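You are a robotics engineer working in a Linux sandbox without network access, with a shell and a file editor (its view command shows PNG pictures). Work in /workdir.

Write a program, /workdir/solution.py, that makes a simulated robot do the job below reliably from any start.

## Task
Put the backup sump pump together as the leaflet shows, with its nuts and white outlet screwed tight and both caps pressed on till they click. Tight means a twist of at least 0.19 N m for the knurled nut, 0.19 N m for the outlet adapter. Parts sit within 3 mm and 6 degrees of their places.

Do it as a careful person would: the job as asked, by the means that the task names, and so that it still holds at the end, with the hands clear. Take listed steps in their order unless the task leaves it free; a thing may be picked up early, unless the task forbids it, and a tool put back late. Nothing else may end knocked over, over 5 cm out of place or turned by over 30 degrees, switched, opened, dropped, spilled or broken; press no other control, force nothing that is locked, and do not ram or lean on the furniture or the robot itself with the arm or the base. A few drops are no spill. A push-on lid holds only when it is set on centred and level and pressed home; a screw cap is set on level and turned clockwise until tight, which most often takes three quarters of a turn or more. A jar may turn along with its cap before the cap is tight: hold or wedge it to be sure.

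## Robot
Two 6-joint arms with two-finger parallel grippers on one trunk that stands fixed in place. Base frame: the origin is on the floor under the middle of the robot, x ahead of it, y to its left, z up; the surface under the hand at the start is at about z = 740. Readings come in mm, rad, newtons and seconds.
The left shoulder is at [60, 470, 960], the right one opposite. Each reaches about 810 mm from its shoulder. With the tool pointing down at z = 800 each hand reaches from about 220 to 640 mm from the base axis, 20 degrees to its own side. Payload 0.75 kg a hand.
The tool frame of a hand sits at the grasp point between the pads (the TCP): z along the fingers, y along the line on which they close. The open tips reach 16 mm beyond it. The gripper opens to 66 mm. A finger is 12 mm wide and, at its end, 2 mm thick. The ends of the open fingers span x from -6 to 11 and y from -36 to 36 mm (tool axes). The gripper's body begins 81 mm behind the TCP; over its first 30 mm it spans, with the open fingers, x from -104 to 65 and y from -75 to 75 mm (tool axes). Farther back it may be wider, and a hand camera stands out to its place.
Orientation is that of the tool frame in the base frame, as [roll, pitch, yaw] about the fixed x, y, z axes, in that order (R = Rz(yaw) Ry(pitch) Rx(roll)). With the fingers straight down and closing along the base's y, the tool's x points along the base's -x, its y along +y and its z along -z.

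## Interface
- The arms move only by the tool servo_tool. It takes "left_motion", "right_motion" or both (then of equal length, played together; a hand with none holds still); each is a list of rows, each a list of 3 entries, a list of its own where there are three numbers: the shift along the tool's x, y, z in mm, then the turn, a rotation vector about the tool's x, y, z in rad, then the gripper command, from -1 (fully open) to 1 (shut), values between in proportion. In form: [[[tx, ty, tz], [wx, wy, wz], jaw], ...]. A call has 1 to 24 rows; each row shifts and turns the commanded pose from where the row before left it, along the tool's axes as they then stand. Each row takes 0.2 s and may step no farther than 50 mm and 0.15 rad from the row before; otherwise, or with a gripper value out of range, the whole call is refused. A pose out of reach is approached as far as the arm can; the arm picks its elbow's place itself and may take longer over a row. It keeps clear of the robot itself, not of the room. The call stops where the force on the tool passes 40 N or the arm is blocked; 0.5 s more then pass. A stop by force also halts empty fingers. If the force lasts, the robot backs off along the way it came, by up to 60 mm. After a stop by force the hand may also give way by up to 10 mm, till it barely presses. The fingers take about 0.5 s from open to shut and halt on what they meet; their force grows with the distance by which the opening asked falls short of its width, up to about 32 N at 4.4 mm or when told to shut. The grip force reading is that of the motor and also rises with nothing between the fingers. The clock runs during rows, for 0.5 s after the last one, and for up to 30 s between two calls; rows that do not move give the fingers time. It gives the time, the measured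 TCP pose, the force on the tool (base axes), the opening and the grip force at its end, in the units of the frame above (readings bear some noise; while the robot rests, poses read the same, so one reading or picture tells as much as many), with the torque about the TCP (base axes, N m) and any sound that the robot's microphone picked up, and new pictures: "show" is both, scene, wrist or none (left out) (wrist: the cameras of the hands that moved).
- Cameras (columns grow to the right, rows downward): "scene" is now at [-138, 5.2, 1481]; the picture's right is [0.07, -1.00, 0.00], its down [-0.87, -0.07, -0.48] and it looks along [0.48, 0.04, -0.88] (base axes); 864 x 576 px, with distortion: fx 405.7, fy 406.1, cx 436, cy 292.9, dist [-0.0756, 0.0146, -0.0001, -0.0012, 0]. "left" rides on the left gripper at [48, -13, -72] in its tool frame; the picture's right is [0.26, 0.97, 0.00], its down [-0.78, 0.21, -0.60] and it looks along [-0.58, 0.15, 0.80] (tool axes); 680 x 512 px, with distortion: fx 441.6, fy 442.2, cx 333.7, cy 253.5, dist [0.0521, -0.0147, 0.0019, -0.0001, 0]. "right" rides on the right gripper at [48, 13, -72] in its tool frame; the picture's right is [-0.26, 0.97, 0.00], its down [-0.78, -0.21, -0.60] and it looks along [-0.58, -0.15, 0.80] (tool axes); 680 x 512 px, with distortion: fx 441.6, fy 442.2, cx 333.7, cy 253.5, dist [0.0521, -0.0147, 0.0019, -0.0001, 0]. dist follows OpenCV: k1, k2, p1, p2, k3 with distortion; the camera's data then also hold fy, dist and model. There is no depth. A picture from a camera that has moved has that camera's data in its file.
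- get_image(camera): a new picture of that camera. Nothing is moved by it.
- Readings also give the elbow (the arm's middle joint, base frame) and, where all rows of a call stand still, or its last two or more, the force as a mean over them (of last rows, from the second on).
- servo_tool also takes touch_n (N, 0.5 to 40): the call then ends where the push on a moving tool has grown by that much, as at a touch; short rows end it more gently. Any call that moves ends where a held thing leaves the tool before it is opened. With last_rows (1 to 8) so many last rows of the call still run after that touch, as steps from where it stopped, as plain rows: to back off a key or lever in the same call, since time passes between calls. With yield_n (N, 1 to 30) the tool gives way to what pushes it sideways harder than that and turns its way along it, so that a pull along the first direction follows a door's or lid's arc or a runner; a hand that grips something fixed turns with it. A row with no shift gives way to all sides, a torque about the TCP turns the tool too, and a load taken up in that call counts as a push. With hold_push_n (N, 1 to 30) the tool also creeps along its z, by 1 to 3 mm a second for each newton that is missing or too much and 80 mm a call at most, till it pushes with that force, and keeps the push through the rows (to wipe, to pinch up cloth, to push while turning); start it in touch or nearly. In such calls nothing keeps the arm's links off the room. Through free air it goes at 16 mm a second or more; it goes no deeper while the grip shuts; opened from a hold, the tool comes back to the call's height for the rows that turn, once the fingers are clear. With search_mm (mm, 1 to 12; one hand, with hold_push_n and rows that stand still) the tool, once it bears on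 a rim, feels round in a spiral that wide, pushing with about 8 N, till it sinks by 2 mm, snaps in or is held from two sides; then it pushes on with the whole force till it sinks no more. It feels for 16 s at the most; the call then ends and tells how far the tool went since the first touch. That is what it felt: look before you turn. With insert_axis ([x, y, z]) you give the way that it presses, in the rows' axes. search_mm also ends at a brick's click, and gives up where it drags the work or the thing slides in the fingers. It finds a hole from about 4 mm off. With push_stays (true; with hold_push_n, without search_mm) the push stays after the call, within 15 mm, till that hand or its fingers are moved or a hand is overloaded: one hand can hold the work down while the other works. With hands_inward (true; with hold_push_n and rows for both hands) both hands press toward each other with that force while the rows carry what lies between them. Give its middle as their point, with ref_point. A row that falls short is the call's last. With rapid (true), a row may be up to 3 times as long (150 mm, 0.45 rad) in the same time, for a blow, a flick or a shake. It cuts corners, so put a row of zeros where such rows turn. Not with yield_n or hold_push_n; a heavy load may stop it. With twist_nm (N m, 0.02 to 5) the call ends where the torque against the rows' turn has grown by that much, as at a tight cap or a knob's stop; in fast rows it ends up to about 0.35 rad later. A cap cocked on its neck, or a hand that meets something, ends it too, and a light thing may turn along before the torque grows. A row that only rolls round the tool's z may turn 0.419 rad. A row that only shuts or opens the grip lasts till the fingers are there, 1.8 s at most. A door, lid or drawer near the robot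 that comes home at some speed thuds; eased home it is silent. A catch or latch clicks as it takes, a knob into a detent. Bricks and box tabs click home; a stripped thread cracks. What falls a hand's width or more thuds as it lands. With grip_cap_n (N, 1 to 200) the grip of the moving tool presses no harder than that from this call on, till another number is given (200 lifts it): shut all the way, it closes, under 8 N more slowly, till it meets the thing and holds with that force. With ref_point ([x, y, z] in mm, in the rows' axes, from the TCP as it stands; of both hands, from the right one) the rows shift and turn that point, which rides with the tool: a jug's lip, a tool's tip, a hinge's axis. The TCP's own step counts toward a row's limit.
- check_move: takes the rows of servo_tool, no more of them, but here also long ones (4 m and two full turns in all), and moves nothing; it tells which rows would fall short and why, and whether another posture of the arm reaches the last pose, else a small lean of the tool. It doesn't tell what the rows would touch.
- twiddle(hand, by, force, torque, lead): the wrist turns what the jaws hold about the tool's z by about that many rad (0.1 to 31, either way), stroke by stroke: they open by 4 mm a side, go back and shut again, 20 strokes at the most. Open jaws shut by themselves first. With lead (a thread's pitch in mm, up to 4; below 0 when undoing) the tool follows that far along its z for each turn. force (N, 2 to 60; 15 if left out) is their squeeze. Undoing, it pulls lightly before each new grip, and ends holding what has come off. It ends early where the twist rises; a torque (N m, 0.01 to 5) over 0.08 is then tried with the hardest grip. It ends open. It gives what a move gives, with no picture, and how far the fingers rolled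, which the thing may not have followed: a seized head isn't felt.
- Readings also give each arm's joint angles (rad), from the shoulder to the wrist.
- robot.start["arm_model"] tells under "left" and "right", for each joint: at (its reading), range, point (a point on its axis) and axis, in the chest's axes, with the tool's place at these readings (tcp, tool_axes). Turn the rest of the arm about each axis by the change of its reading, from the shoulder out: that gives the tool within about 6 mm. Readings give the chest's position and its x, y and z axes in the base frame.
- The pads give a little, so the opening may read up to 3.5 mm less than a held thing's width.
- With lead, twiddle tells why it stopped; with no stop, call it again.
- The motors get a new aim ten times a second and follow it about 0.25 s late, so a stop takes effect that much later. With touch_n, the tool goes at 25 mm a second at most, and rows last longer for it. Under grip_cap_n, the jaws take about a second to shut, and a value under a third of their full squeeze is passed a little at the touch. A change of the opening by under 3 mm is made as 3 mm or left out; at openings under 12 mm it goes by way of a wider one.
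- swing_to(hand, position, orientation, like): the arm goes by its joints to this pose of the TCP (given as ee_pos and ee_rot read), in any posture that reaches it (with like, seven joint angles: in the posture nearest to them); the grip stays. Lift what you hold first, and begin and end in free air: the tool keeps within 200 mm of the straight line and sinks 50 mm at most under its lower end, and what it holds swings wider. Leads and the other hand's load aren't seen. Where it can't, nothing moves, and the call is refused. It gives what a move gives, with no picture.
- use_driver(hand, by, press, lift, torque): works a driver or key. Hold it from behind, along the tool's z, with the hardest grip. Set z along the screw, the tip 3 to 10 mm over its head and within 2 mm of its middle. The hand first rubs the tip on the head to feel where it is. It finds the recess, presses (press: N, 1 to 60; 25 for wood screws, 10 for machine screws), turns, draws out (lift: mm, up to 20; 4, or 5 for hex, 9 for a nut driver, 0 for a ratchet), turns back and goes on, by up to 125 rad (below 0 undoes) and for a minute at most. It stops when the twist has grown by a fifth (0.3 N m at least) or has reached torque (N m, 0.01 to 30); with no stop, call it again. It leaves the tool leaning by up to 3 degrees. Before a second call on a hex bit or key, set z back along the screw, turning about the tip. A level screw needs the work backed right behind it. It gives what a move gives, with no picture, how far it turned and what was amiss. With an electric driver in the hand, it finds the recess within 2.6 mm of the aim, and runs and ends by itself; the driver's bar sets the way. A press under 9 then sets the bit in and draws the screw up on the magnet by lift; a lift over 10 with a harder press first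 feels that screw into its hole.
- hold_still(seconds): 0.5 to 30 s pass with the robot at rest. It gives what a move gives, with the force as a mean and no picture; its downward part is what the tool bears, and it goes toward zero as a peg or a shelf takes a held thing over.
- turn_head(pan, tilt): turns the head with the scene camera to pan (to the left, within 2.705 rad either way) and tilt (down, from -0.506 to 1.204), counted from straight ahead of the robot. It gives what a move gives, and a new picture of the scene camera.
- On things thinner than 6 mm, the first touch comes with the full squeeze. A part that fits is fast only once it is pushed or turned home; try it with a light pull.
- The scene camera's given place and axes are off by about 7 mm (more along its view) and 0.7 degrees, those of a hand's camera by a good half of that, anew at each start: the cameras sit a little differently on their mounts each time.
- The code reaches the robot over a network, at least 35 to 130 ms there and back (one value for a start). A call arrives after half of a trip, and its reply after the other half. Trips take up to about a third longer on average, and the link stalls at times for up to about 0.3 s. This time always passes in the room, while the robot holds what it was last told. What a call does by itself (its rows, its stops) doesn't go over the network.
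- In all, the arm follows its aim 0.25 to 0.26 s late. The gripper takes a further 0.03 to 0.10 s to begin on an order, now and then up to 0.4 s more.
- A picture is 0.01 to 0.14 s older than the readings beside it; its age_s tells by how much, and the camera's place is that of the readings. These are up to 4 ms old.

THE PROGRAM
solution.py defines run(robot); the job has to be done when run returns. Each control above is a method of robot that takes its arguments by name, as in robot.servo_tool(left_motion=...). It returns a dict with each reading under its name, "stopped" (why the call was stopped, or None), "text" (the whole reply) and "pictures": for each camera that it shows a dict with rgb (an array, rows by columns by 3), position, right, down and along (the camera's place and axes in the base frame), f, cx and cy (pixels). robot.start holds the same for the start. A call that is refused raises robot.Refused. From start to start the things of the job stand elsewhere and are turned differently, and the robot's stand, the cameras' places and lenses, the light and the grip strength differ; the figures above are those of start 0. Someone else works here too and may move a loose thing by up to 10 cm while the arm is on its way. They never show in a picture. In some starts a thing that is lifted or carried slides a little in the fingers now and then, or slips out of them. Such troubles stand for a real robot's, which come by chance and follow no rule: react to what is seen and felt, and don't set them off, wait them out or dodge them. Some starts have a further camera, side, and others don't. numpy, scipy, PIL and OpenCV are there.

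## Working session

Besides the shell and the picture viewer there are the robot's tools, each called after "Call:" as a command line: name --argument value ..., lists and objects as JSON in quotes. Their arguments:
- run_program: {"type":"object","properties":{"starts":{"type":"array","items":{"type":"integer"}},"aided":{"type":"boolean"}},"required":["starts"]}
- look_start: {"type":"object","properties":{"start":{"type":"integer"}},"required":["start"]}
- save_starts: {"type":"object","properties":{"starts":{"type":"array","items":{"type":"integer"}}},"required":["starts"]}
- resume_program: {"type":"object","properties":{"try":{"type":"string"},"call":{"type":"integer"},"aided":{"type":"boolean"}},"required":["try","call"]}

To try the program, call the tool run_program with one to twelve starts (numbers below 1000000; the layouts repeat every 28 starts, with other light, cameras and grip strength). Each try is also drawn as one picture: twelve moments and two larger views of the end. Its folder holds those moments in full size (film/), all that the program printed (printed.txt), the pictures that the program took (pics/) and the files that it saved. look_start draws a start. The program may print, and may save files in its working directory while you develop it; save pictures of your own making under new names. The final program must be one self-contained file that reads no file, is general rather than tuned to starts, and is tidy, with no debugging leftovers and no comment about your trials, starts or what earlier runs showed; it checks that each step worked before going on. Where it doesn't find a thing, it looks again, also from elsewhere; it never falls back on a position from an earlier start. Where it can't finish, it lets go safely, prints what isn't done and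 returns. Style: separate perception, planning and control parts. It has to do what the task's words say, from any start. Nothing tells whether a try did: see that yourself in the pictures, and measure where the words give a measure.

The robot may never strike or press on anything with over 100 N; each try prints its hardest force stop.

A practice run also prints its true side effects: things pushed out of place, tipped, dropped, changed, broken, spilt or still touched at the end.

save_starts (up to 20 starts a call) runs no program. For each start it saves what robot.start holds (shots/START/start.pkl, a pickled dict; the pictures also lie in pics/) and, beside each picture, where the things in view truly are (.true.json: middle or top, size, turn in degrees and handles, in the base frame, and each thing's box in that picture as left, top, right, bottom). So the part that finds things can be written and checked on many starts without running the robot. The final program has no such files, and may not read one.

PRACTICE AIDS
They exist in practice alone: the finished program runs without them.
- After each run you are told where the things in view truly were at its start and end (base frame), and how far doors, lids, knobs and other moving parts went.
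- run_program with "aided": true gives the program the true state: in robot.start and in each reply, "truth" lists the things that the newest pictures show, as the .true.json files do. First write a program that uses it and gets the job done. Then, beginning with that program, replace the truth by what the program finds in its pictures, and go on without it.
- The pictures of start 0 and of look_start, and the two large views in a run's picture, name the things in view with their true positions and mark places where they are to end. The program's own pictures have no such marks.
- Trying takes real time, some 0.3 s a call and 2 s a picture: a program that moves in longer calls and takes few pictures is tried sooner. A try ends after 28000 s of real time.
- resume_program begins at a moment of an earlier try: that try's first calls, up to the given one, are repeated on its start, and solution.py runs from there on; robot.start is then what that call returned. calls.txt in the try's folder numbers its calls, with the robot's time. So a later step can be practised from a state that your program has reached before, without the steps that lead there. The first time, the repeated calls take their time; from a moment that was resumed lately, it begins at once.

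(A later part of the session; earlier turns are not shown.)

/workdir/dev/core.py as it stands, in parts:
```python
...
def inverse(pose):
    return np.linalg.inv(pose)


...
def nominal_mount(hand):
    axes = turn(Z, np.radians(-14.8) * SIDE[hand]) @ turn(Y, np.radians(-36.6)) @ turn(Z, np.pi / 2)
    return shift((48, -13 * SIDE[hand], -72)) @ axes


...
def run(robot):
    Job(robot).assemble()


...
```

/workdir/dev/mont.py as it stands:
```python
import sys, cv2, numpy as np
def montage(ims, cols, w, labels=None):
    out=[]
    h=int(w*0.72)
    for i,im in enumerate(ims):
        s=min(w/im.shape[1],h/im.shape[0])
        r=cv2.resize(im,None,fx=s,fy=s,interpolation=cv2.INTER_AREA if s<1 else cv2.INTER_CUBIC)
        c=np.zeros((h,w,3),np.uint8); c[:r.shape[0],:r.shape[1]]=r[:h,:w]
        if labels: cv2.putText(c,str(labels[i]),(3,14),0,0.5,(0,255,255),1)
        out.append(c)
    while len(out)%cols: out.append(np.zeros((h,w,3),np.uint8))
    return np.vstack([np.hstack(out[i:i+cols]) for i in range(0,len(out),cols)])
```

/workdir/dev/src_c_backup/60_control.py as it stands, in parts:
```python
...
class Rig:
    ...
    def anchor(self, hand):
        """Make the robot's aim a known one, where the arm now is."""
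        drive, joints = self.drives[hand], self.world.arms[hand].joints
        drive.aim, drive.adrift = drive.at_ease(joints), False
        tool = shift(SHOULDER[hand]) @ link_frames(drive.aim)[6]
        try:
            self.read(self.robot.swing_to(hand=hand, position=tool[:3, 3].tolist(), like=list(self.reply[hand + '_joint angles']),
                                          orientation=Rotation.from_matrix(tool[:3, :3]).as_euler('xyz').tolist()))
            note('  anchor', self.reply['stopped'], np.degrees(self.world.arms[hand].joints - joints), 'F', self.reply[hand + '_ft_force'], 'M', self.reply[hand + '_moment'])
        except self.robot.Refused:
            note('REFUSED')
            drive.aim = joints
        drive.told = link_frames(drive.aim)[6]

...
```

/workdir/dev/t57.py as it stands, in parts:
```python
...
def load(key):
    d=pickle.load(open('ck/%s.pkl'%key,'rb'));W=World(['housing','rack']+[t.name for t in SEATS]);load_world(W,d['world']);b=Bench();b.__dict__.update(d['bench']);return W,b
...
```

```bash
cd /workdir/dev; cat > t64.py <<'EOF'
import sys,glob,os,json,cv2,numpy as np
from mont import montage
from vis import *
def row(run,a,b):
    ims=[]
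    for f in sorted(glob.glob(f'/workdir/runs/{run}/pics/*.png'),key=lambda f:int(os.path.basename(f).split('_')[0])):
        n=int(os.path.basename(f).split('_')[0])
        if a<=n<=b and ('left' in f or 'right' in f):
            d=json.load(open(f[:-3]+'json'));C=np.eye(4);C[:3,:3]=np.array([d['right'],d['down'],d['along']]).T;C[:3,3]=d['position']
            T=C@inverse(nominal_mount('left' if 'left' in f else 'right'))
            im=cv2.resize((255*(cv2.imread(f)/255.)**.7).astype('uint8')[70:310,220:460],None,fx=1,fy=1)
            cv2.putText(im,'%s %d z%.1f'%(run[-4:],n,T[2,3]),(3,16),0,.55,(0,255,255),2);ims.append(im)
    return ims
A=sys.argv[1:];ims=[]
for i in range(0,len(A),3): ims+=row(A[i],int(A[i+1]),int(A[i+2]))
cv2.imwrite('/workdir/view/b.png',montage(ims,8,240))
EOF
for r in 056_start1018 057_start1029; do ls ../runs/$r/pics | grep png | sed 's/_.*//' | sort -n | tr '\n' ' ' | cut -c200-1100; echo; done; python t64.py 062_start1043 199 300; grep -n "class Rig" -A12 src/60_control.py | head -3; grep -h -A14 "===== nut" ../runs/055_start50/log.txt | grep -v '^ *[0-9.]* \{7,\}' | head -5; W=170 ./lg 055_start50 | grep -v '? ' | awk '/===== nut/{p++} p==1' | grep -v 'pic ' | cut -c1-150 | head -60
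```

```text
 137 142 147 150 151 152 154 161 163 164 168 170 171 173 174 175 176 178 179 181 187 188 189 191 194 195 196 197 198 202 204 207 208 209 212 214 215 216 220 222 224 226 227 228 231 236 237 238 239 240 242 245 246 247 250 252 253 254 256 258 259 260 269 277 286 294 303 311 320 328 337 345 354 362 370 379 387 389 392 393 394 395 409 422 433 436 437 441 444 445 446 447 448 450 451 452 460 469 477 485 502 505 511 512 517 518 519 521 523 526 527 528 529 531 533 534 535 539 542 547 548 557 566 574 582 591 602 604 605 611 618 619 624 626 627 632 639 640 644 651 652 656 658 659 661 667 668 669 674 676 677 678 679 680 682 683 684 685 688 690 691 692 696 698 700 701 709 718 722 724 725 730 733 734 735 737 739 740 741 742 743 745 747 748 749 751 755 757 758 759 766 767 769 770 771 775 776 778 780 781 782 784 785 786 787 789 790 792 796 798 799 801 802 805 809 810 811 815 816 817 818 820 821 823 825 

 150 152 153 155 156 158 160 161 163 165 167 168 169 170 171 176 182 184 185 186 188 191 192 193 194 195 197 198 200 201 202 205 209 210 211 212 213 214 215 216 217 221 222 224 228 229 230 233 234 235 238 239 240 244 245 246 247 254 255 261 262 263 265 266 267 271 272 274 277 278 279 281 282 283 284 285 287 289 290 299 308 316 330 340 344 345 346 350 352 353 354 358 360 361 362 371 379 388 396 410 415 416 418 420 428 429 433 440 444 448 454 455 456 458 460 463 466 467 468 472 474 477 479 480 481 483 485 486 487 491 493 498 499 509 517 526 534 545 547 548 556 558 559 567 571 573 574 576 579 580 585 587 588 594 596 597 599 604 605 606 608 610 611 612 614 615 617 620 621 622 624 626 627 628 630 632 637 638 650 661 663 664 668 674 675 676 678 680 681 683 687 688 690 692 693 695 697 700 702 703 704 710 711 712 714 715 717 719 720 722 725 726 727 732 736 737 738 742 743 745 749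 750 753 755 757 

101:class Rig:
102-    """The robot. Every reply goes into the world's estimate."""
103-
 543.7 [real 497] ===== nut
 543.7 leg nut left goal 0.0 goal [ 0. inf] lean 0.0
 552.6     pic 113 left seen float nut bumper housing motor | miss
 554.6     pic 114 left seen nut | miss
 554.6   settle [-1.3  0.4 -0.1]
 543.7 [real 497] ===== nut
 543.7 leg nut left goal 0.0 goal [ 0. inf] lean 0.0
 554.6   settle [-1.3  0.4 -0.1]
 556.2   settle [-0.8  0.8 -1. ]
 557.4   shut nut 23.8 33.5
 559.2   in hand [-0.3 -0.  -0.5 -0.2 -1.4 -0.1]
 566.8   at [ 0.5  1.1 25.7] tilt 0.25 [0. 0.]
 568.4   at [ 0.5  0.7 16.2] tilt 0.23 [0. 0.]
 568.4   settle [ 0.8 -0.3  1.2]
 569.5   settle [ 0.4 -0.3  0.1]
 570.9   lowered [0.2 0.2 5.2] tilt 1.39 [1.2, -1.1, 8.4]
 570.9    TRUE pump housing in housing [ 0. -0.  0.] foot [740.0, 824.0] tilt 0 yaw -69.0
 570.9    TRUE knurled nut in housing [-0.6 63.6 78. ] foot [818.0, 835.0] tilt 0 yaw 7.0
 573.9   rests [0. 0. 6.] tilt 0.09
 573.9    TRUE pump housing in housing [ 0. -0.  0.] foot [740.0, 824.0] tilt 0 yaw -69.0
 573.9    TRUE knurled nut in housing [-0.6 63.6 78. ] foot [818.0, 835.0] tilt 0 yaw 7.0
 573.9   strokes left 25 0.0
 584.7   settle [-0.2 -0.3 -0.3]
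 587.2   stroke h 6.0 angle 119.24 w 23.2 twist 0.05 lag 0.14 F [-4.6, 3.8, 0.3] off [-0.2  0.1 15.4]
 591.5   stroke h 5.66 angle 119.62 w 23.2 twist 0.03 lag 0.07 F [-11.3, 6.5, 3.1] off [-0.6 -0.2 17. ]
 596.5   stroke h 5.33 angle 119.39 w 23.2 twist 0.05 lag 0.11 F [-4.9, 3.2, 3.6] off [-1.1 -0.4 17.5]
 601.2   stroke h 5.0 angle 119.73 w 23.2 twist 0.05 lag 0.05 F [-11.0, 5.6, 5.5] off [-1.3 -0.4 17.4]
 604.0    TRUE pump motor in housing [-0.8 -0.1 52. ] foot [792.0, 865.0] tilt 0 yaw -69.0
 604.0    TRUE knurled nut in housing [-0.6 63.6 77. ] foot [817.0, 834.0] tilt 0 yaw -112.0
 606.6   stroke h 4.68 angle 119.48 w 23.2 twist 0.07 lag 0.12 F [5.1, -2.9, 2.7] off [-0.4 -0.  16.3]
 611.5   stroke h 4.35 angle 119.73 w 23.2 twist 0.03 lag 0.05 F [-9.8, 5.1, 3.7] off [-0.9 -0.3 15.9]
 616.6   stroke h 4.02 angle 119.73 w 23.2 twist 0.08 lag 0.04 F [-7.1, 4.7, 4.5] off [-0.2  0.1 16.1]
 621.5   stroke h 3.68 angle 119.39 w 23.2 twist 0.06 lag 0.11 F [-5.4, 2.5, 4.9] off [-0.6 -0.2 15.8]
 624.1    TRUE pump motor in housing [ 0.1 -0.4 52. ] foot [792.0, 865.0] tilt 0 yaw -69.0
 624.1    TRUE knurled nut in housing [ 0.3 63.2 75. ] foot [815.0, 832.0] tilt 0 yaw 128.0
 626.7   stroke h 3.36 angle 119.76 w 23.2 twist 0.04 lag 0.05 F [-3.4, 0.8, 0.3] off [-0.8 -0.1 14.3]
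 630.9   stroke h 3.03 angle 119.61 w 23.2 twist 0.07 lag 0.07 F [-12.1, 7.2, 2.6] off [-0.4  0.  14.5]
 636.1   stroke h 2.7 angle 119.62 w 23.2 twist 0.02 lag 0.06 F [-9.6, 6.1, 1.8] off [-0.6 -0.2 14.1]
 641.0   stroke h 2.37 angle 119.61 w 23.2 twist 0.04 lag 0.05 F [-11.2, 6.5, 2.9] off [-0.4  0.  14. ]
 644.0    TRUE pump motor in housing [ 0.1 -0.4 52. ] foot [792.0, 865.0] tilt 0 yaw -69.0
 644.0    TRUE knurled nut in housing [ 0.3 63.2 74. ] foot [814.0, 831.0] tilt 0 yaw 7.0
 646.7   stroke h 2.05 angle 119.49 w 23.2 twist 0.07 lag 0.08 F [-5.3, 3.1, -0.3] off [-0.1  0.2 13.8]
 651.5   stroke h 1.72 angle 119.21 w 23.2 twist 0.04 lag 0.11 F [-9.8, 6.5, 2.8] off [-0.5  0.1 12.8]
 655.8   stroke h 1.39 angle 119.56 w 23.2 twist 0.06 lag 0.06 F [-9.2, 5.1, 1.6] off [-0.2  0.1 12.6]
 660.5   stroke h 1.05 angle 119.39 w 23.2 twist 0.04 lag 0.09 F [-7.3, 5.4, 1.2] off [-0.4  0.  12.5]
 662.9    TRUE pump motor in housing [ 0.1 -0.4 52. ] foot [792.0, 865.0] tilt 0 yaw -69.0
 662.9    TRUE knurled nut in housing [ 0.3 63.2 73. ] foot [813.0, 830.0] tilt 0 yaw -112.0
 665.1   stroke h 0.73 angle 23.76 w 23.2 twist 0.01 lag 0.04 F [-12.2, 6.4, 2.5] off [ 0.3 -0.7 12.3]
 666.7   stroke h 0.73 angle 47.9 w 23.2 twist 0.03 lag 0.00 F [-12.1, 7.5, 3.1] off [-0.  -0.7 12.1]
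 668.2   stroke h 0.73 angle 71.51 w 23.2 twist 0.08 lag 0.08 F [-9.6, 4.7, -0.1] off [-0.5 -0.8 12.2]
 669.8   stroke h 0.73 angle 95.7 w 23.2 twist 0.03 lag 0.07 F [2.8, -1.7, -0.7] off [-0.9 -0.8 12.1]
 671.3   stroke h 0.73 angle 119.42 w 23.2 twist 0.08 lag 0.11 F [2.9, -2.1, 1.5] off [-1.1 -0.4 12. ]
 675.0   stroke h 0.4 angle 23.7 w 23.2 twist -0.02 lag 0.05 F [-10.0, 5.5, 3.2] off [ 0.1 -0.5 12.1]
 676.6   stroke h 0.4 angle 47.54 w 23.2 twist 0.01 lag 0.06 F [-10.8, 5.5, 3.2] off [-0.  -0.3 11.7]
 678.2   stroke h 0.4 angle 71.49 w 23.2 twist 0.02 lag 0.07 F [-10.7, 5.0, 2.2] off [-0.3 -0.4 11.7]
 679.7   stroke h 0.4 angle 95.61 w 23.2 twist 0.03 lag 0.06 F [-11.4, 5.7, -0.9] off [-0.6 -0.4 11.8]
 681.3   stroke h 0.4 angle 119.04 w 23.2 twist 0.11 lag 0.15 F [-6.4, 4.0, 0.3] off [-0.7 -0.2 11.7]
 685.2   stroke h 0.07 angle 22.45 w 23.2 twist 0.19 lag 0.26 F [-11.4, 6.3, 1.9] off [ 0.4 -0.6 11.2]
 686.6    TRUE pump motor in housing [ 0.1 -0.4 52. ] foot [792.0, 865.0] tilt 0 yaw -69.0
 686.6    TRUE knurled nut in housing [ 0.3 63.2 72. ] foot [812.0, 829.0] tilt 0 yaw -14.0
 689.2 [real 697] CHECKPOINT fit nut call 271 689.2_2312_-3700
 689.2 leg nut left goal 0.43 goal [ 0. inf] lean 0.0
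 689.2 leg nut left goal 0.01 goal [ 0. inf] lean 0.0
```

View /workdir/view/b.png

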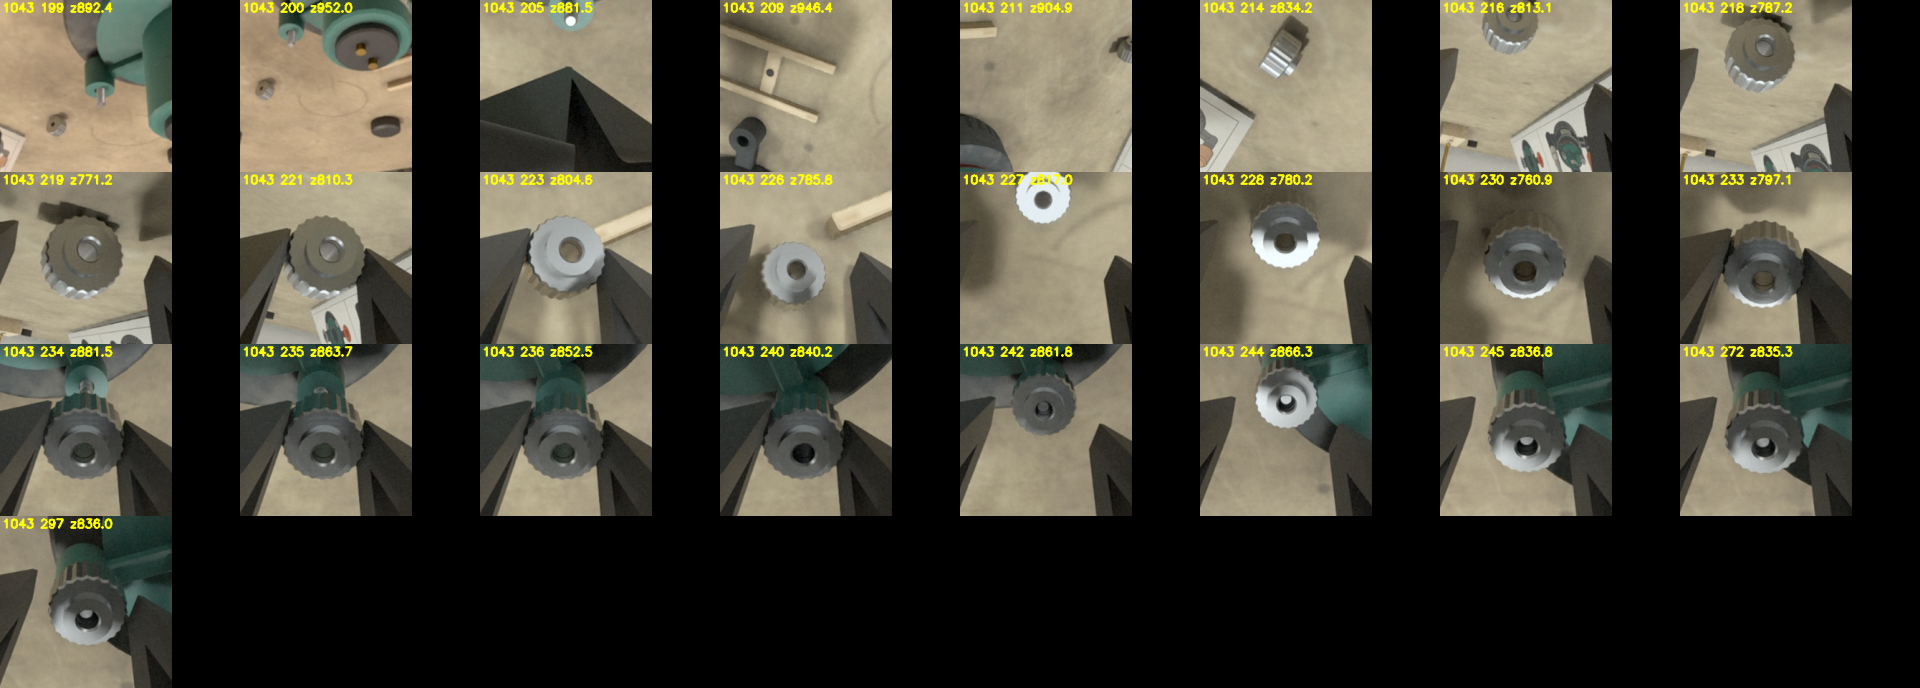

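View /workdir/view/a.png

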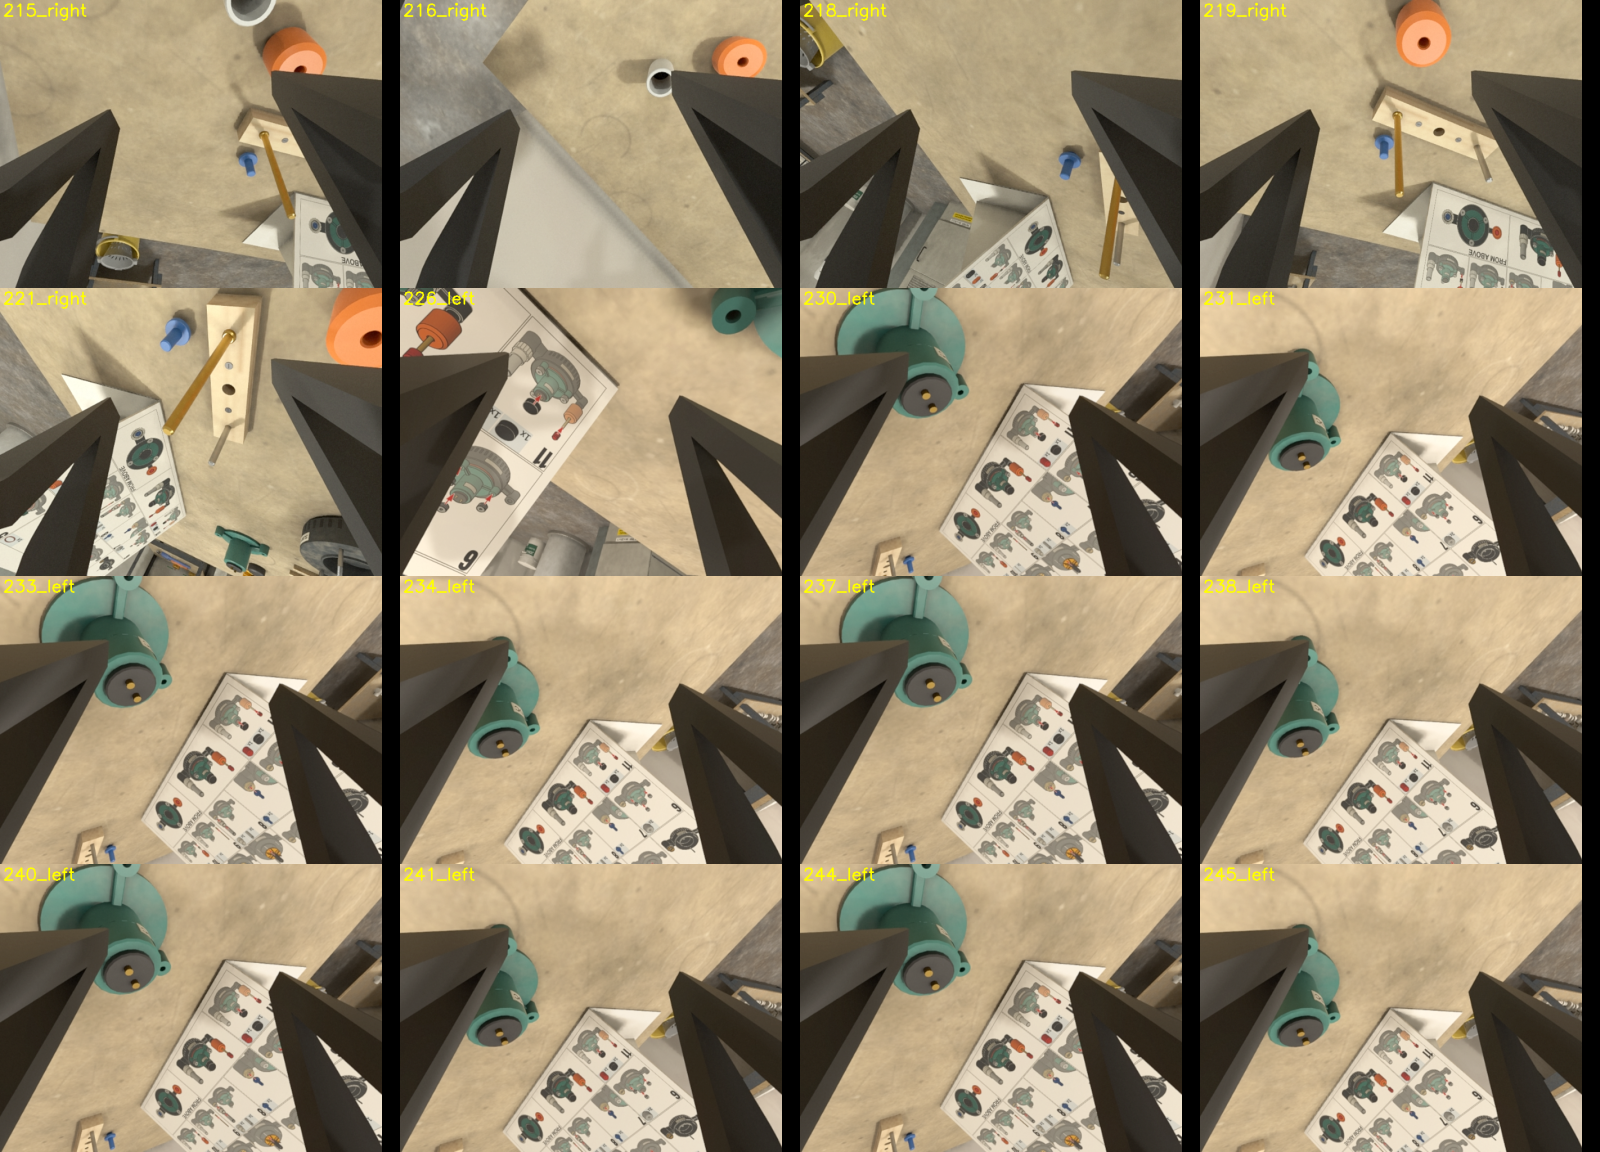

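```bash
cd /workdir/dev; wc -l src/*; cat src/80_job*
```

```text
    17 src/00_head.py
   188 src/10_geometry.py
   170 src/20_parts.py
   347 src/30_vision.py
   420 src/40_world.py
   222 src/45_bench.py
   603 src/50_plan.py
   183 src/60_control.py
   351 src/70_skills.py
   433 src/80_job.py
  2934 total


# ======================================================================================
# Control: putting the pump together
# ======================================================================================

SNUG_TWIST, TIGHT_TWIST, SURE_TWIST = 0.15, 0.215, 0.29
FINE_TURN, SHORT_TURN = 0.12, 0.42
FEELING = np.vstack([np.zeros((2, 2)), 2.0 * heading(np.radians([0, 180, 120, 300, 240, 60]))[:, :2]])


class Fitter(Handler):
    """Seats the parts, screws them tight and presses them on."""

    def site(self, seat):
        return self.world[seat.base].pose @ shift(seat.place)

    def offset(self, thing, seat):
        """Where a part's foot is, seen from its seat."""
        return spot(inverse(self.site(seat)), thing.place)

    def fetch(self, thing, seat):
        """Get a part into a hand that can bring it to its seat. Returns that hand."""
        leg = None
        self.empty_hands(but=thing)
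        for _ in range(14):
            space, goal, rise = self.space(), self.site(seat) @ lift(seat.release), seat.entry + 25 - seat.release
            if not thing.in_hand:
                leg = plan_route(space, thing, goal, rise)
                awkward = leg.cost > (60 if thing.fallen else 21)
                hindrance = awkward and find_hindrance(self.world, self.bench, thing, goal, rise, leg.cost)
                if hindrance:
                    self.remove(hindrance, thing)
                elif np.isinf(leg.cost):
                    raise Setback(f'no way is found to bring the {thing.name} to its place', thing.place)
                else:
                    self.pick(leg.hand, thing, leg.hold)
                continue
            hand = thing.carrier.hand
            if leg and leg.to == 'bench':
                self.set_down(hand, thing, leg.site)
            elif (not leg or leg.to == 'goal') and best_spin(space, hand, thing, goal, rise) is not None:
                return hand
            elif thing.name in IN_RACK or leg and leg.to == 'hand':
                self.hand_over(hand, thing, delivery_costs(space, thing, goal, rise))
            else:
                self.set_aside(hand, thing)
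            leg = None
        raise Setback(f'the {thing.name} does not get nearer to its place')

    def remove(self, hindrance, thing):
        """Move a part that keeps the fingers from another. One that can't stand by itself is laid down."""
        reserved = [(SHAPES['motor'], shift((*thing.middle[:2], TABLE)))]
        if hindrance.name in IN_RACK and not hindrance.fallen:
            seat = next(seat for seat in SEATS if seat.name == hindrance.name)
            to_go = delivery_costs(self.space(), hindrance, self.site(seat), seat.entry + 25)
            leg = plan_righting(Space(self.world, self.bench, extra=reserved), hindrance, to_go, lay=True)
        else:
            leg = plan_removal(self.world, self.bench, hindrance, reserved, np.argmin(reach_to(hindrance.place)))
        if np.isinf(leg.cost):
            raise Setback(f'the {hindrance.name} cannot be taken away from the {thing.name}', thing.place)
        self.shift_part(hindrance, leg)

    def empty_hands(self, but=None):
        """Put away what the hands still hold after a setback."""
        for hand in SIDE:
            thing = self.held(hand)
            if thing and thing is not but:
                self.set_aside(hand, thing)

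    def set_aside(self, hand, thing):
        """Put a held part down on a near free spot: upright if it stands by itself and the hold allows, or else on its side."""
        space = self.space()
        spots = free_spots(space, thing, lambda points: norm(points - thing.place) + reach_to(points).max(0), 20)
        upright, lying = [site @ turn(Z, bearing(thing.pose[:3, 0])) for site in spots], lying_sites(space, thing, spots[:8])
        for drop, site in itertools.product(DROPS, lying + upright if thing.name in IN_RACK else upright + lying):
            if best_spin(space, hand, thing, lift(drop) @ site, 40) is not None:
                return self.set_down(hand, thing, site)
        raise Setback(f'there is no room to put the {thing.name} down')

    def holding_at(self, thing, seat, spin, height, aside=(0.0, 0.0)):
        """The tool pose that has a held part this high over its seat."""
        return self.site(seat) @ shift((*aside, height)) @ spin @ inverse(thing.local)

    def lower(self, hand, thing, seat, tool, step, entered=False):
        """Move a held part down against whatever it meets. Returns whether it is then seen to have gone in.

        One that has entered its seat is not drawn out again just because it hardly shows there.
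        """
        self.rig.glide(hand, tool, step, free=False, still=1, show=True)
        self.world.let_slide(thing, YIELDING)
        if seat.base in IN_RACK:
            self.world.loosen(self.world[seat.base], spread_of(0, 0, 0.006, 0))
        self.check_hold(hand, thing, hidden=entered)
        note('  lowered', self.offset(thing, seat), 'tilt', np.degrees(tilt_of(thing.pose)), self.rig.reply[hand + '_ft_force'])
        tell(self, thing.name, seat.base)
        return seat.admits(self.offset(thing, seat))

    def insert(self, hand, thing, seat):
        """Bring a held part down into its seat, trying a little to each side if it meets a rim, and leave it there."""
        spin = best_spin(self.space(), hand, thing, self.site(seat) @ lift(seat.release), seat.entry + 25 - seat.release)
        goal, depth = partial(self.holding_at, thing, seat, spin), max(seat.entry - 9, seat.release - 2)
        self.make_way(hand)
        self.travel(hand, goal(seat.entry + 35), show=True)
        self.check_hold(hand, thing, self.world[seat.base].with_carriers()[-1])
        thing.haunt = (self.world[seat.base], seat.place)
        for aside in FEELING:
            for height in (14, 4):
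                self.rig.glide(hand, goal(seat.entry + height, aside), 8, still=1, show=True)
                self.check_hold(hand, thing)
                note('  at', self.offset(thing, seat), 'tilt', np.degrees(tilt_of(thing.pose)), aside)
            self.settle(hand, goal(seat.entry + 3, aside), thing.local[:3, 3], 0.9)
            if self.lower(hand, thing, seat, goal(depth, aside), 4):
                if depth == seat.release - 2 or self.lower(hand, thing, seat, goal(seat.release - 2), 6, entered=True):
                    return self.leave(hand, thing, seat, spin)
                self.rise(hand, seat.entry + 8 - self.offset(thing, seat)[2], step=8)
        raise Setback(f'the {thing.name} does not go in', thing.place)

    def leave(self, hand, thing, seat, spin):
        """Press a held part that has entered its seat home, unless it is to be screwed, and let it go."""
        base = self.world[seat.base]
        if seat.clicks:
            self.press(hand, 24)
        for force in () if seat.clicks or seat.pitch else (12, 20, 28):
            if self.offset(thing, seat)[2] > seat.release + 1.5:
                self.press(hand, force, show=True)
                self.world.let_slide(thing, SLIDING)
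                self.check_hold(hand, thing, hidden=True)
                note('  pressed', force, self.offset(thing, seat))
        height = self.offset(thing, seat)[2]
        height = height if seat.pitch or height > seat.release + 2 else 0
        self.let_go(hand, thing, self.site(seat) @ lift(height) @ spin, spread_of(0.5, 1.2 + 0.4 * seat.release, 0.02, 0.02), base)
        if seat.pitch and abs(self.offset(thing, seat)[2] - seat.release) < 2:
            self.world.put(thing, self.site(seat) @ lift(seat.release), spread_of(0.3, 0.05, 0.01, 0.02), base)
        note('  rests', self.offset(thing, seat), 'tilt', np.degrees(tilt_of(thing.pose)))
        tell(self, thing.name, seat.base)

    def press(self, hand, most, show=False):
        """Push down harder and harder, till something clicks or the force is the most that is given."""
        rig, arm, drive = self.rig, self.arms[hand], self.rig.drives[hand]
        clicks, bias = rig.clicks, drive.bias_for(arm.joints, -UP)
        aim = arm.joints - drive.lag(arm.joints, np.clip(bias * drive.STIFFNESS * 10, -1, 1))
        for force in np.linspace(0, most, 1 + most // 4)[1:]:
            done = rig.play(hand, [aim + bias * push for push in (force - 2, force)], still=1)
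            note('  press', force, 'F', rig.reply[hand + '_ft_force'], 'tip', spot(arm.tool(), PAD_TIP), 'w', arm.width, 'clicks', rig.clicks - clicks)
            if not done or rig.clicks > clicks:
                break
        rig.ease(hand, show=show)

    def press_again(self, thing, seat):
        """Take a new hold on a part that sits too high on its seat, and press it down without lifting it."""
        leg = plan_leg(self.space(), thing, delivery_costs(self.space(thing), thing, self.site(seat), 40))
        if np.isinf(leg.cost):
            raise Setback(f'the fingers have no room to press on the {thing.name}')
        spin = turn(Z, bearing((inverse(self.site(seat)) @ thing.pose)[:3, 0]))
        self.make_way(leg.hand)
        self.take(leg.hand, thing, leg.hold)
        self.lower(leg.hand, thing, seat, self.holding_at(thing, seat, spin, -2), 4, entered=True)
        self.leave(leg.hand, thing, seat, spin)

    def push_home(self, thing):
        """Press a part that sits on its seat down with the shut fingertips."""
        hand, hold = plan_push(self.space(thing), thing)
        if hand is None:
            raise Setback(f'the fingers have no room to press on the {thing.name}')
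        self.make_way(hand)
        self.rig.drives[hand].opening = 30
        self.travel(hand, lift(35) @ thing.pose @ hold, show=True)
        self.expect(hand, thing)
        self.rig.glide(hand, lift(10) @ thing.pose @ hold, 8, still=1, show=True)
        self.expect(hand, thing)
        self.rig.play(hand, opening=0)
        self.settle(hand, lift(6) @ thing.pose @ hold, PAD_TIP, 1.0)
        self.rig.glide(hand, lift(-1) @ thing.pose @ hold, 3, free=False)
        self.press(hand, 48)
        self.rise(hand, 10)
        self.world.loosen(thing, spread_of(0.2, 3.0, 0.01, 0.01))
        self.rise(hand, 20, opening=30, still=1, show=True)
        self.expect(hand, thing)

    def look_closely(self, thing):
        """Take the pose of a part on or near its seat anew, from a good place. False if it does not show from there."""
        hand, tool = self.vantage(thing)
        if hand is None:
            return False
        self.go_to_view(hand, tool)
        self.world.loosen(thing, spread_of(3.0, 2.0, 0.04, 0))
        return not self.look(hand, thing)

    def lies_flat(self, ring, seat):
        """Whether the ring lies round the lip of its seat. The hand that put it there saw only a short arc of it."""
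        if not self.look_closely(ring):
            raise Setback('the ring is not seen where it should be', ring.place)
        offset = self.offset(ring, seat)
        note('  RING', offset, 'tilt', np.degrees(tilt_of(ring.pose)), 'high', offset[2] + ring.shape.radius * tilt_of(ring.pose))
        tell(self, 'ring')
        return norm(offset[:2]) < 2.5 and offset[2] + ring.shape.radius * tilt_of(ring.pose) < 1.5

    def bed(self, ring, seat):
        """If one side of the ring rests on the lip, let it drop by pinching the other side against the lip."""
        for _ in range(4):
            if self.lies_flat(ring, seat):
                return
            offset = self.offset(ring, seat)
            hand, hold = plan_centring(self.space(ring), self.site(seat), offset)
            if hand is None or norm(offset[:2]) > seat.slack:
                break
            self.make_way(hand)
            self.reach_for(hand, ring, inverse(ring.pose) @ self.site(seat) @ hold, norm(offset[:2]))
            self.rig.play(hand, opening=0)
            note('  centring', hand, self.arms[hand].width, np.degrees(bearing(spot(hold, PAD_TIP))), np.degrees(bearing(offset)), np.degrees(np.pi - tilt_of(hold)))
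            self.rig.play(hand, opening=GRIPS['ring'].opening)
            self.world.put(ring, self.site(seat), spread_of(2.0, 1.0, 0.02, 0.02), self.housing)
            self.rise(hand, 30)
        raise Setback('the ring does not lie flat', ring.place)

    def run_down(self, thing, seat):
        """Turn a part down its thread stroke by stroke, in short turns near the end, till it resists."""
        turner = Turner(self, thing, seat)
        for count in range(60):
            near = turner.height() < 0.35 + 0.45 * seat.pitch
            twist = turner.stroke(turner.sweep, SHORT_TURN if near else turner.sweep, SNUG_TWIST)
            turner.go_back(look=twist > SNUG_TWIST or count % 4 == 3)
            if near and twist > SNUG_TWIST:
                return self.rise(turner.hand, 35)
        raise Setback(f'the {thing.name} does not screw down', thing.place)

    def tighten(self, thing, seat):
        """Turn a part that has been run down, in fine steps, till it withstands the twist that makes it tight."""
        turner = Turner(self, thing, seat)
        for wanted in np.maximum(SURE_TWIST - 0.015 * np.arange(10), TIGHT_TWIST):
            twist = turner.stroke(min(turner.sweep, 6 * FINE_TURN), FINE_TURN, wanted)
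            turner.go_back(look=True)
            if twist > wanted:
                print(f'The {thing.name} withstands {twist:.2f} N m.')
                self.world.pin(thing, self.offset(thing, seat)[2])
                return self.rise(turner.hand, 35)
        raise Setback(f'the {thing.name} does not get tight')


class Turner:
    """A hand that has been brought round a screw part, to turn it in strokes."""

    def __init__(self, fitter, thing, seat):
        self.fitter, self.rig, self.thing, self.seat, self.grip = fitter, fitter.rig, thing, seat, GRIPS[thing.name]
        _, self.hand, holds = plan_stroke(fitter.space(thing), thing.name, fitter.site(seat) @ lift(2))
        if self.hand is None:
            raise Setback(f'the fingers have no room to turn the {thing.name}')
        note('  strokes', self.hand, len(holds), np.degrees(np.pi - tilt_of(holds[0])))
        self.arm, self.hold, self.sweep = fitter.arms[self.hand], holds[0], STROKE_STEP * (len(holds) - 1)
        self.top_speed = 0.42 if tilt_of(self.hold) > 3.1 else 0.2
        fitter.make_way(self.hand)
        self.rig.drives[self.hand].opening = self.grip.width + 8
        fitter.travel(self.hand, lift(30) @ self.tool(0.0), show=True)
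        fitter.expect(self.hand, thing)
        self.rig.glide(self.hand, self.tool(0.0), 6, still=1, show=True)
        fitter.expect(self.hand, thing)
        fitter.settle(self.hand, self.tool(0.0), PAD_TIP, 1.0)

    def height(self):
        return np.clip(self.fitter.offset(self.thing, self.seat)[2], 0, self.seat.entry)

    def tool(self, angles):
        return self.fitter.site(self.seat) @ lift(self.height()) @ turn(Z, -angles) @ self.hold

    def angle(self):
        """How far along the stroke the hand is."""
        from_middle = self.hold @ inverse(self.tool(self.sweep / 2)) @ self.arm.tool() @ inverse(self.hold)
        return self.sweep / 2 - bearing(from_middle[:3, 0])

    def turn_to(self, end, step, **options):
        start, step = self.angle(), min(step, self.top_speed)
        path = self.arm.readings_for(self.tool(np.linspace(start, end, int(np.ceil(abs(end - start) / step)) + 1)))[0]
        return self.rig.follow(self.hand, path, rapid=step > 0.145, **options)

    def twist(self):
        """The twist in N m with which the part resists."""
        return self.rig.reply[self.hand + '_moment'] @ link_frames(self.arm.joints)[6][:3, :3] @ self.hold[2, :3]

    def stroke(self, length, piece, limit):
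        """Shut the fingers and turn them clockwise piece by piece, till the twist passes a limit. Returns the last twist."""
        thing, start = self.thing, self.height()
        for count, end in enumerate(np.linspace(0, length, int(np.ceil(length / piece)) + 1)[1:]):
            done = self.turn_to(end, 0.14 if piece <= SHORT_TURN else self.top_speed, free=False, opening=None if count else 0)
            note('  stroke', 'h', start, 'angle', np.degrees(self.angle()), 'w', self.arm.width, 'twist', self.twist(), 'lag %.2f' % (10.4 * (self.rig.drives[self.hand].aim - self.arm.joints)[5]), 'F', self.rig.reply[self.hand + '_ft_force'], 'off', spot(inverse(self.fitter.site(self.seat)) @ self.arm.tool(), (1.5, 0, 16 - self.grip.depth)))
            if not done or not self.grip.fits(self.arm.width):
                thing.local = lift(min(0, 0.5 - start)) @ thing.local
                raise Setback(f'the fingers lost the {thing.name} while turning it')
            if self.twist() > limit:
                break
        drop = np.clip(self.seat.pitch * self.angle() / (2 * np.pi), 0, start)
        thing.local = lift(-drop) @ thing.local
        self.fitter.world.loosen(thing, spread_of(0.02, 0.02, 0.002, 0))
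        return self.twist()

    def go_back(self, look):
        self.turn_to(0.0, self.top_speed, opening=self.grip.width + 8, show=look)
        if look:
            self.fitter.expect(self.hand, self.thing)
            tell(self.fitter, self.thing.name, 'motor')


class Job(Fitter):
    """Goes through the leaflet step by step, and picks up again after a setback."""

    def __init__(self, robot):
        super().__init__(robot)
        self.parts, self.clicks_before = {}, {}

    def part_for(self, index):
        """The part for a seat: of like parts, the one that is easiest to bring there."""
        if index not in self.parts:
            seat, space = SEATS[index], self.space()
            spare = [thing for thing in self.world.things if thing.name == seat.name and thing not in self.parts.values()]
            goal, rise = self.site(seat) @ lift(seat.release), seat.entry + 25 - seat.release
            if len(spare) > 1:
                spare.sort(key=lambda thing: plan_route(space, thing, goal, rise).cost)
            self.parts[index] = spare[0]
        return self.parts[index]

    def is_on(self, thing, seat):
        """Whether a part has gone into or onto its seat, if not all the way."""
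        offset = self.offset(thing, seat)
        deep = offset[2] < (seat.release + 3 if seat.pitch else max(seat.entry - 3, seat.release + 3))
        return thing.carrier is self.world[seat.base] and norm(offset[:2]) < seat.slack and deep

    def is_home(self, thing, seat):
        return self.is_on(thing, seat) and (seat.pitch > 0 or self.offset(thing, seat)[2] < 2.5)

    def fit(self, index):
        seat, thing = SEATS[index], self.part_for(index)
        note('=====', seat.name)
        clicks = self.clicks_before.setdefault(index, self.rig.clicks)
        if thing.carrier is self.world[seat.base] and not self.look_closely(thing) and thing.misses:
            raise Setback(f'the {thing.name} is not seen on its seat', thing.place)
        if not self.is_on(thing, seat):
            self.insert(self.fetch(thing, seat), thing, seat)
        if not self.is_on(thing, seat):
            raise Setback(f'the {thing.name} is not on its seat', thing.place)
        if seat.name == 'ring':
            self.bed(thing, seat)
        elif seat.clicks and (self.rig.clicks == clicks or not self.is_home(thing, seat)):
            self.push_home(thing)
        elif not self.is_home(thing, seat):
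            self.press_again(thing, seat)
        if not self.is_home(thing, seat):
            raise Setback(f'the {thing.name} is not home', thing.place)
        if seat.pitch:
            self.run_down(thing, seat)
        else:
            self.world.pin(thing, self.offset(thing, seat)[2])
        thing.fixed = True

    def fasten(self, index):
        note('===== tighten', SEATS[index].name, index)
        self.tighten(self.parts[index], SEATS[index])

    def back_off(self):
        """Find out what the hands hold, and get them clear."""
        for hand, arm in self.arms.items():
            thing, drive = self.held(hand), self.rig.drives[hand]
            if thing and not GRIPS[thing.name].fits(arm.width):
                self.world.lose(thing)
            if not self.held(hand):
                drive.bear(0.0)
                if drive.opening == 0:
                    self.rig.play(hand, opening=arm.width + 10)
            if arm.tool()[2, 3] < TABLE + 220:
                self.rise(hand, 60)

    def review(self, place=None):
        """Look anew at a place, or else at that of a loose part that has not shown lately, and find what is missing."""
        doubtful = [thing.place for thing in self.world.known() if thing.loose and thing.misses >= 2]
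        for place in doubtful[:1] if place is None else [place]:
            self.bench.searched[:] = 0
            self.search(np.r_[place[:2], TABLE], least=2)
        self.search()

    def persist(self, step, *arguments):
        """Do a step, starting it anew after each setback."""
        setback = None
        for attempt in range(7):
            try:
                if setback:
                    self.back_off()
                if attempt in (3, 5):
                    self.empty_hands()
                if step != self.survey:
                    self.review(setback and setback.place)
                return step(*arguments)
            except Setback as newest:
                note('SETBACK', newest)
                print(f'Setback: {newest}.')
                setback = newest
        raise DeadEnd(str(setback))

    def make_room(self):
        self.empty_hands()
        self.draw_near()

    def steps(self):
        """The steps of the job. Like screw parts are all run down first, and then tightened in two rounds."""
        steps = [(self.make_room,)]
        for _, group in itertools.groupby(range(len(SEATS)), lambda index: SEATS[index].name):
            group = list(group)
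            steps += [(self.fit, index) for index in group]
            if SEATS[group[0]].pitch:
                steps += [(self.fasten, index) for index in group[::-1] * min(len(group), 2)]
        return steps

    def withdraw(self):
        """Put down what is held and take the hands out of the way."""
        for step in (self.back_off, self.empty_hands, *(partial(self.park, hand) for hand in SIDE)):
            try:
                step()
            except Setback as setback:
                print(f'While withdrawing: {setback}.')

    def assemble(self):
        steps = [(self.survey,)] + self.steps()
        try:
            while steps:
                self.persist(*steps[0])
                steps.pop(0)
            print(f'The pump is together; {self.rig.clicks} clicks were heard.')
        except Exception as reason:
            left = dict.fromkeys(f'{step.__name__} the {SEATS[index[0]].name}' for step, *index in steps if index)
            print(f'Stopped: {reason}. Not done: {", ".join(left)}.')
        self.withdraw()


def run(robot):
    Job(robot).assemble()
```

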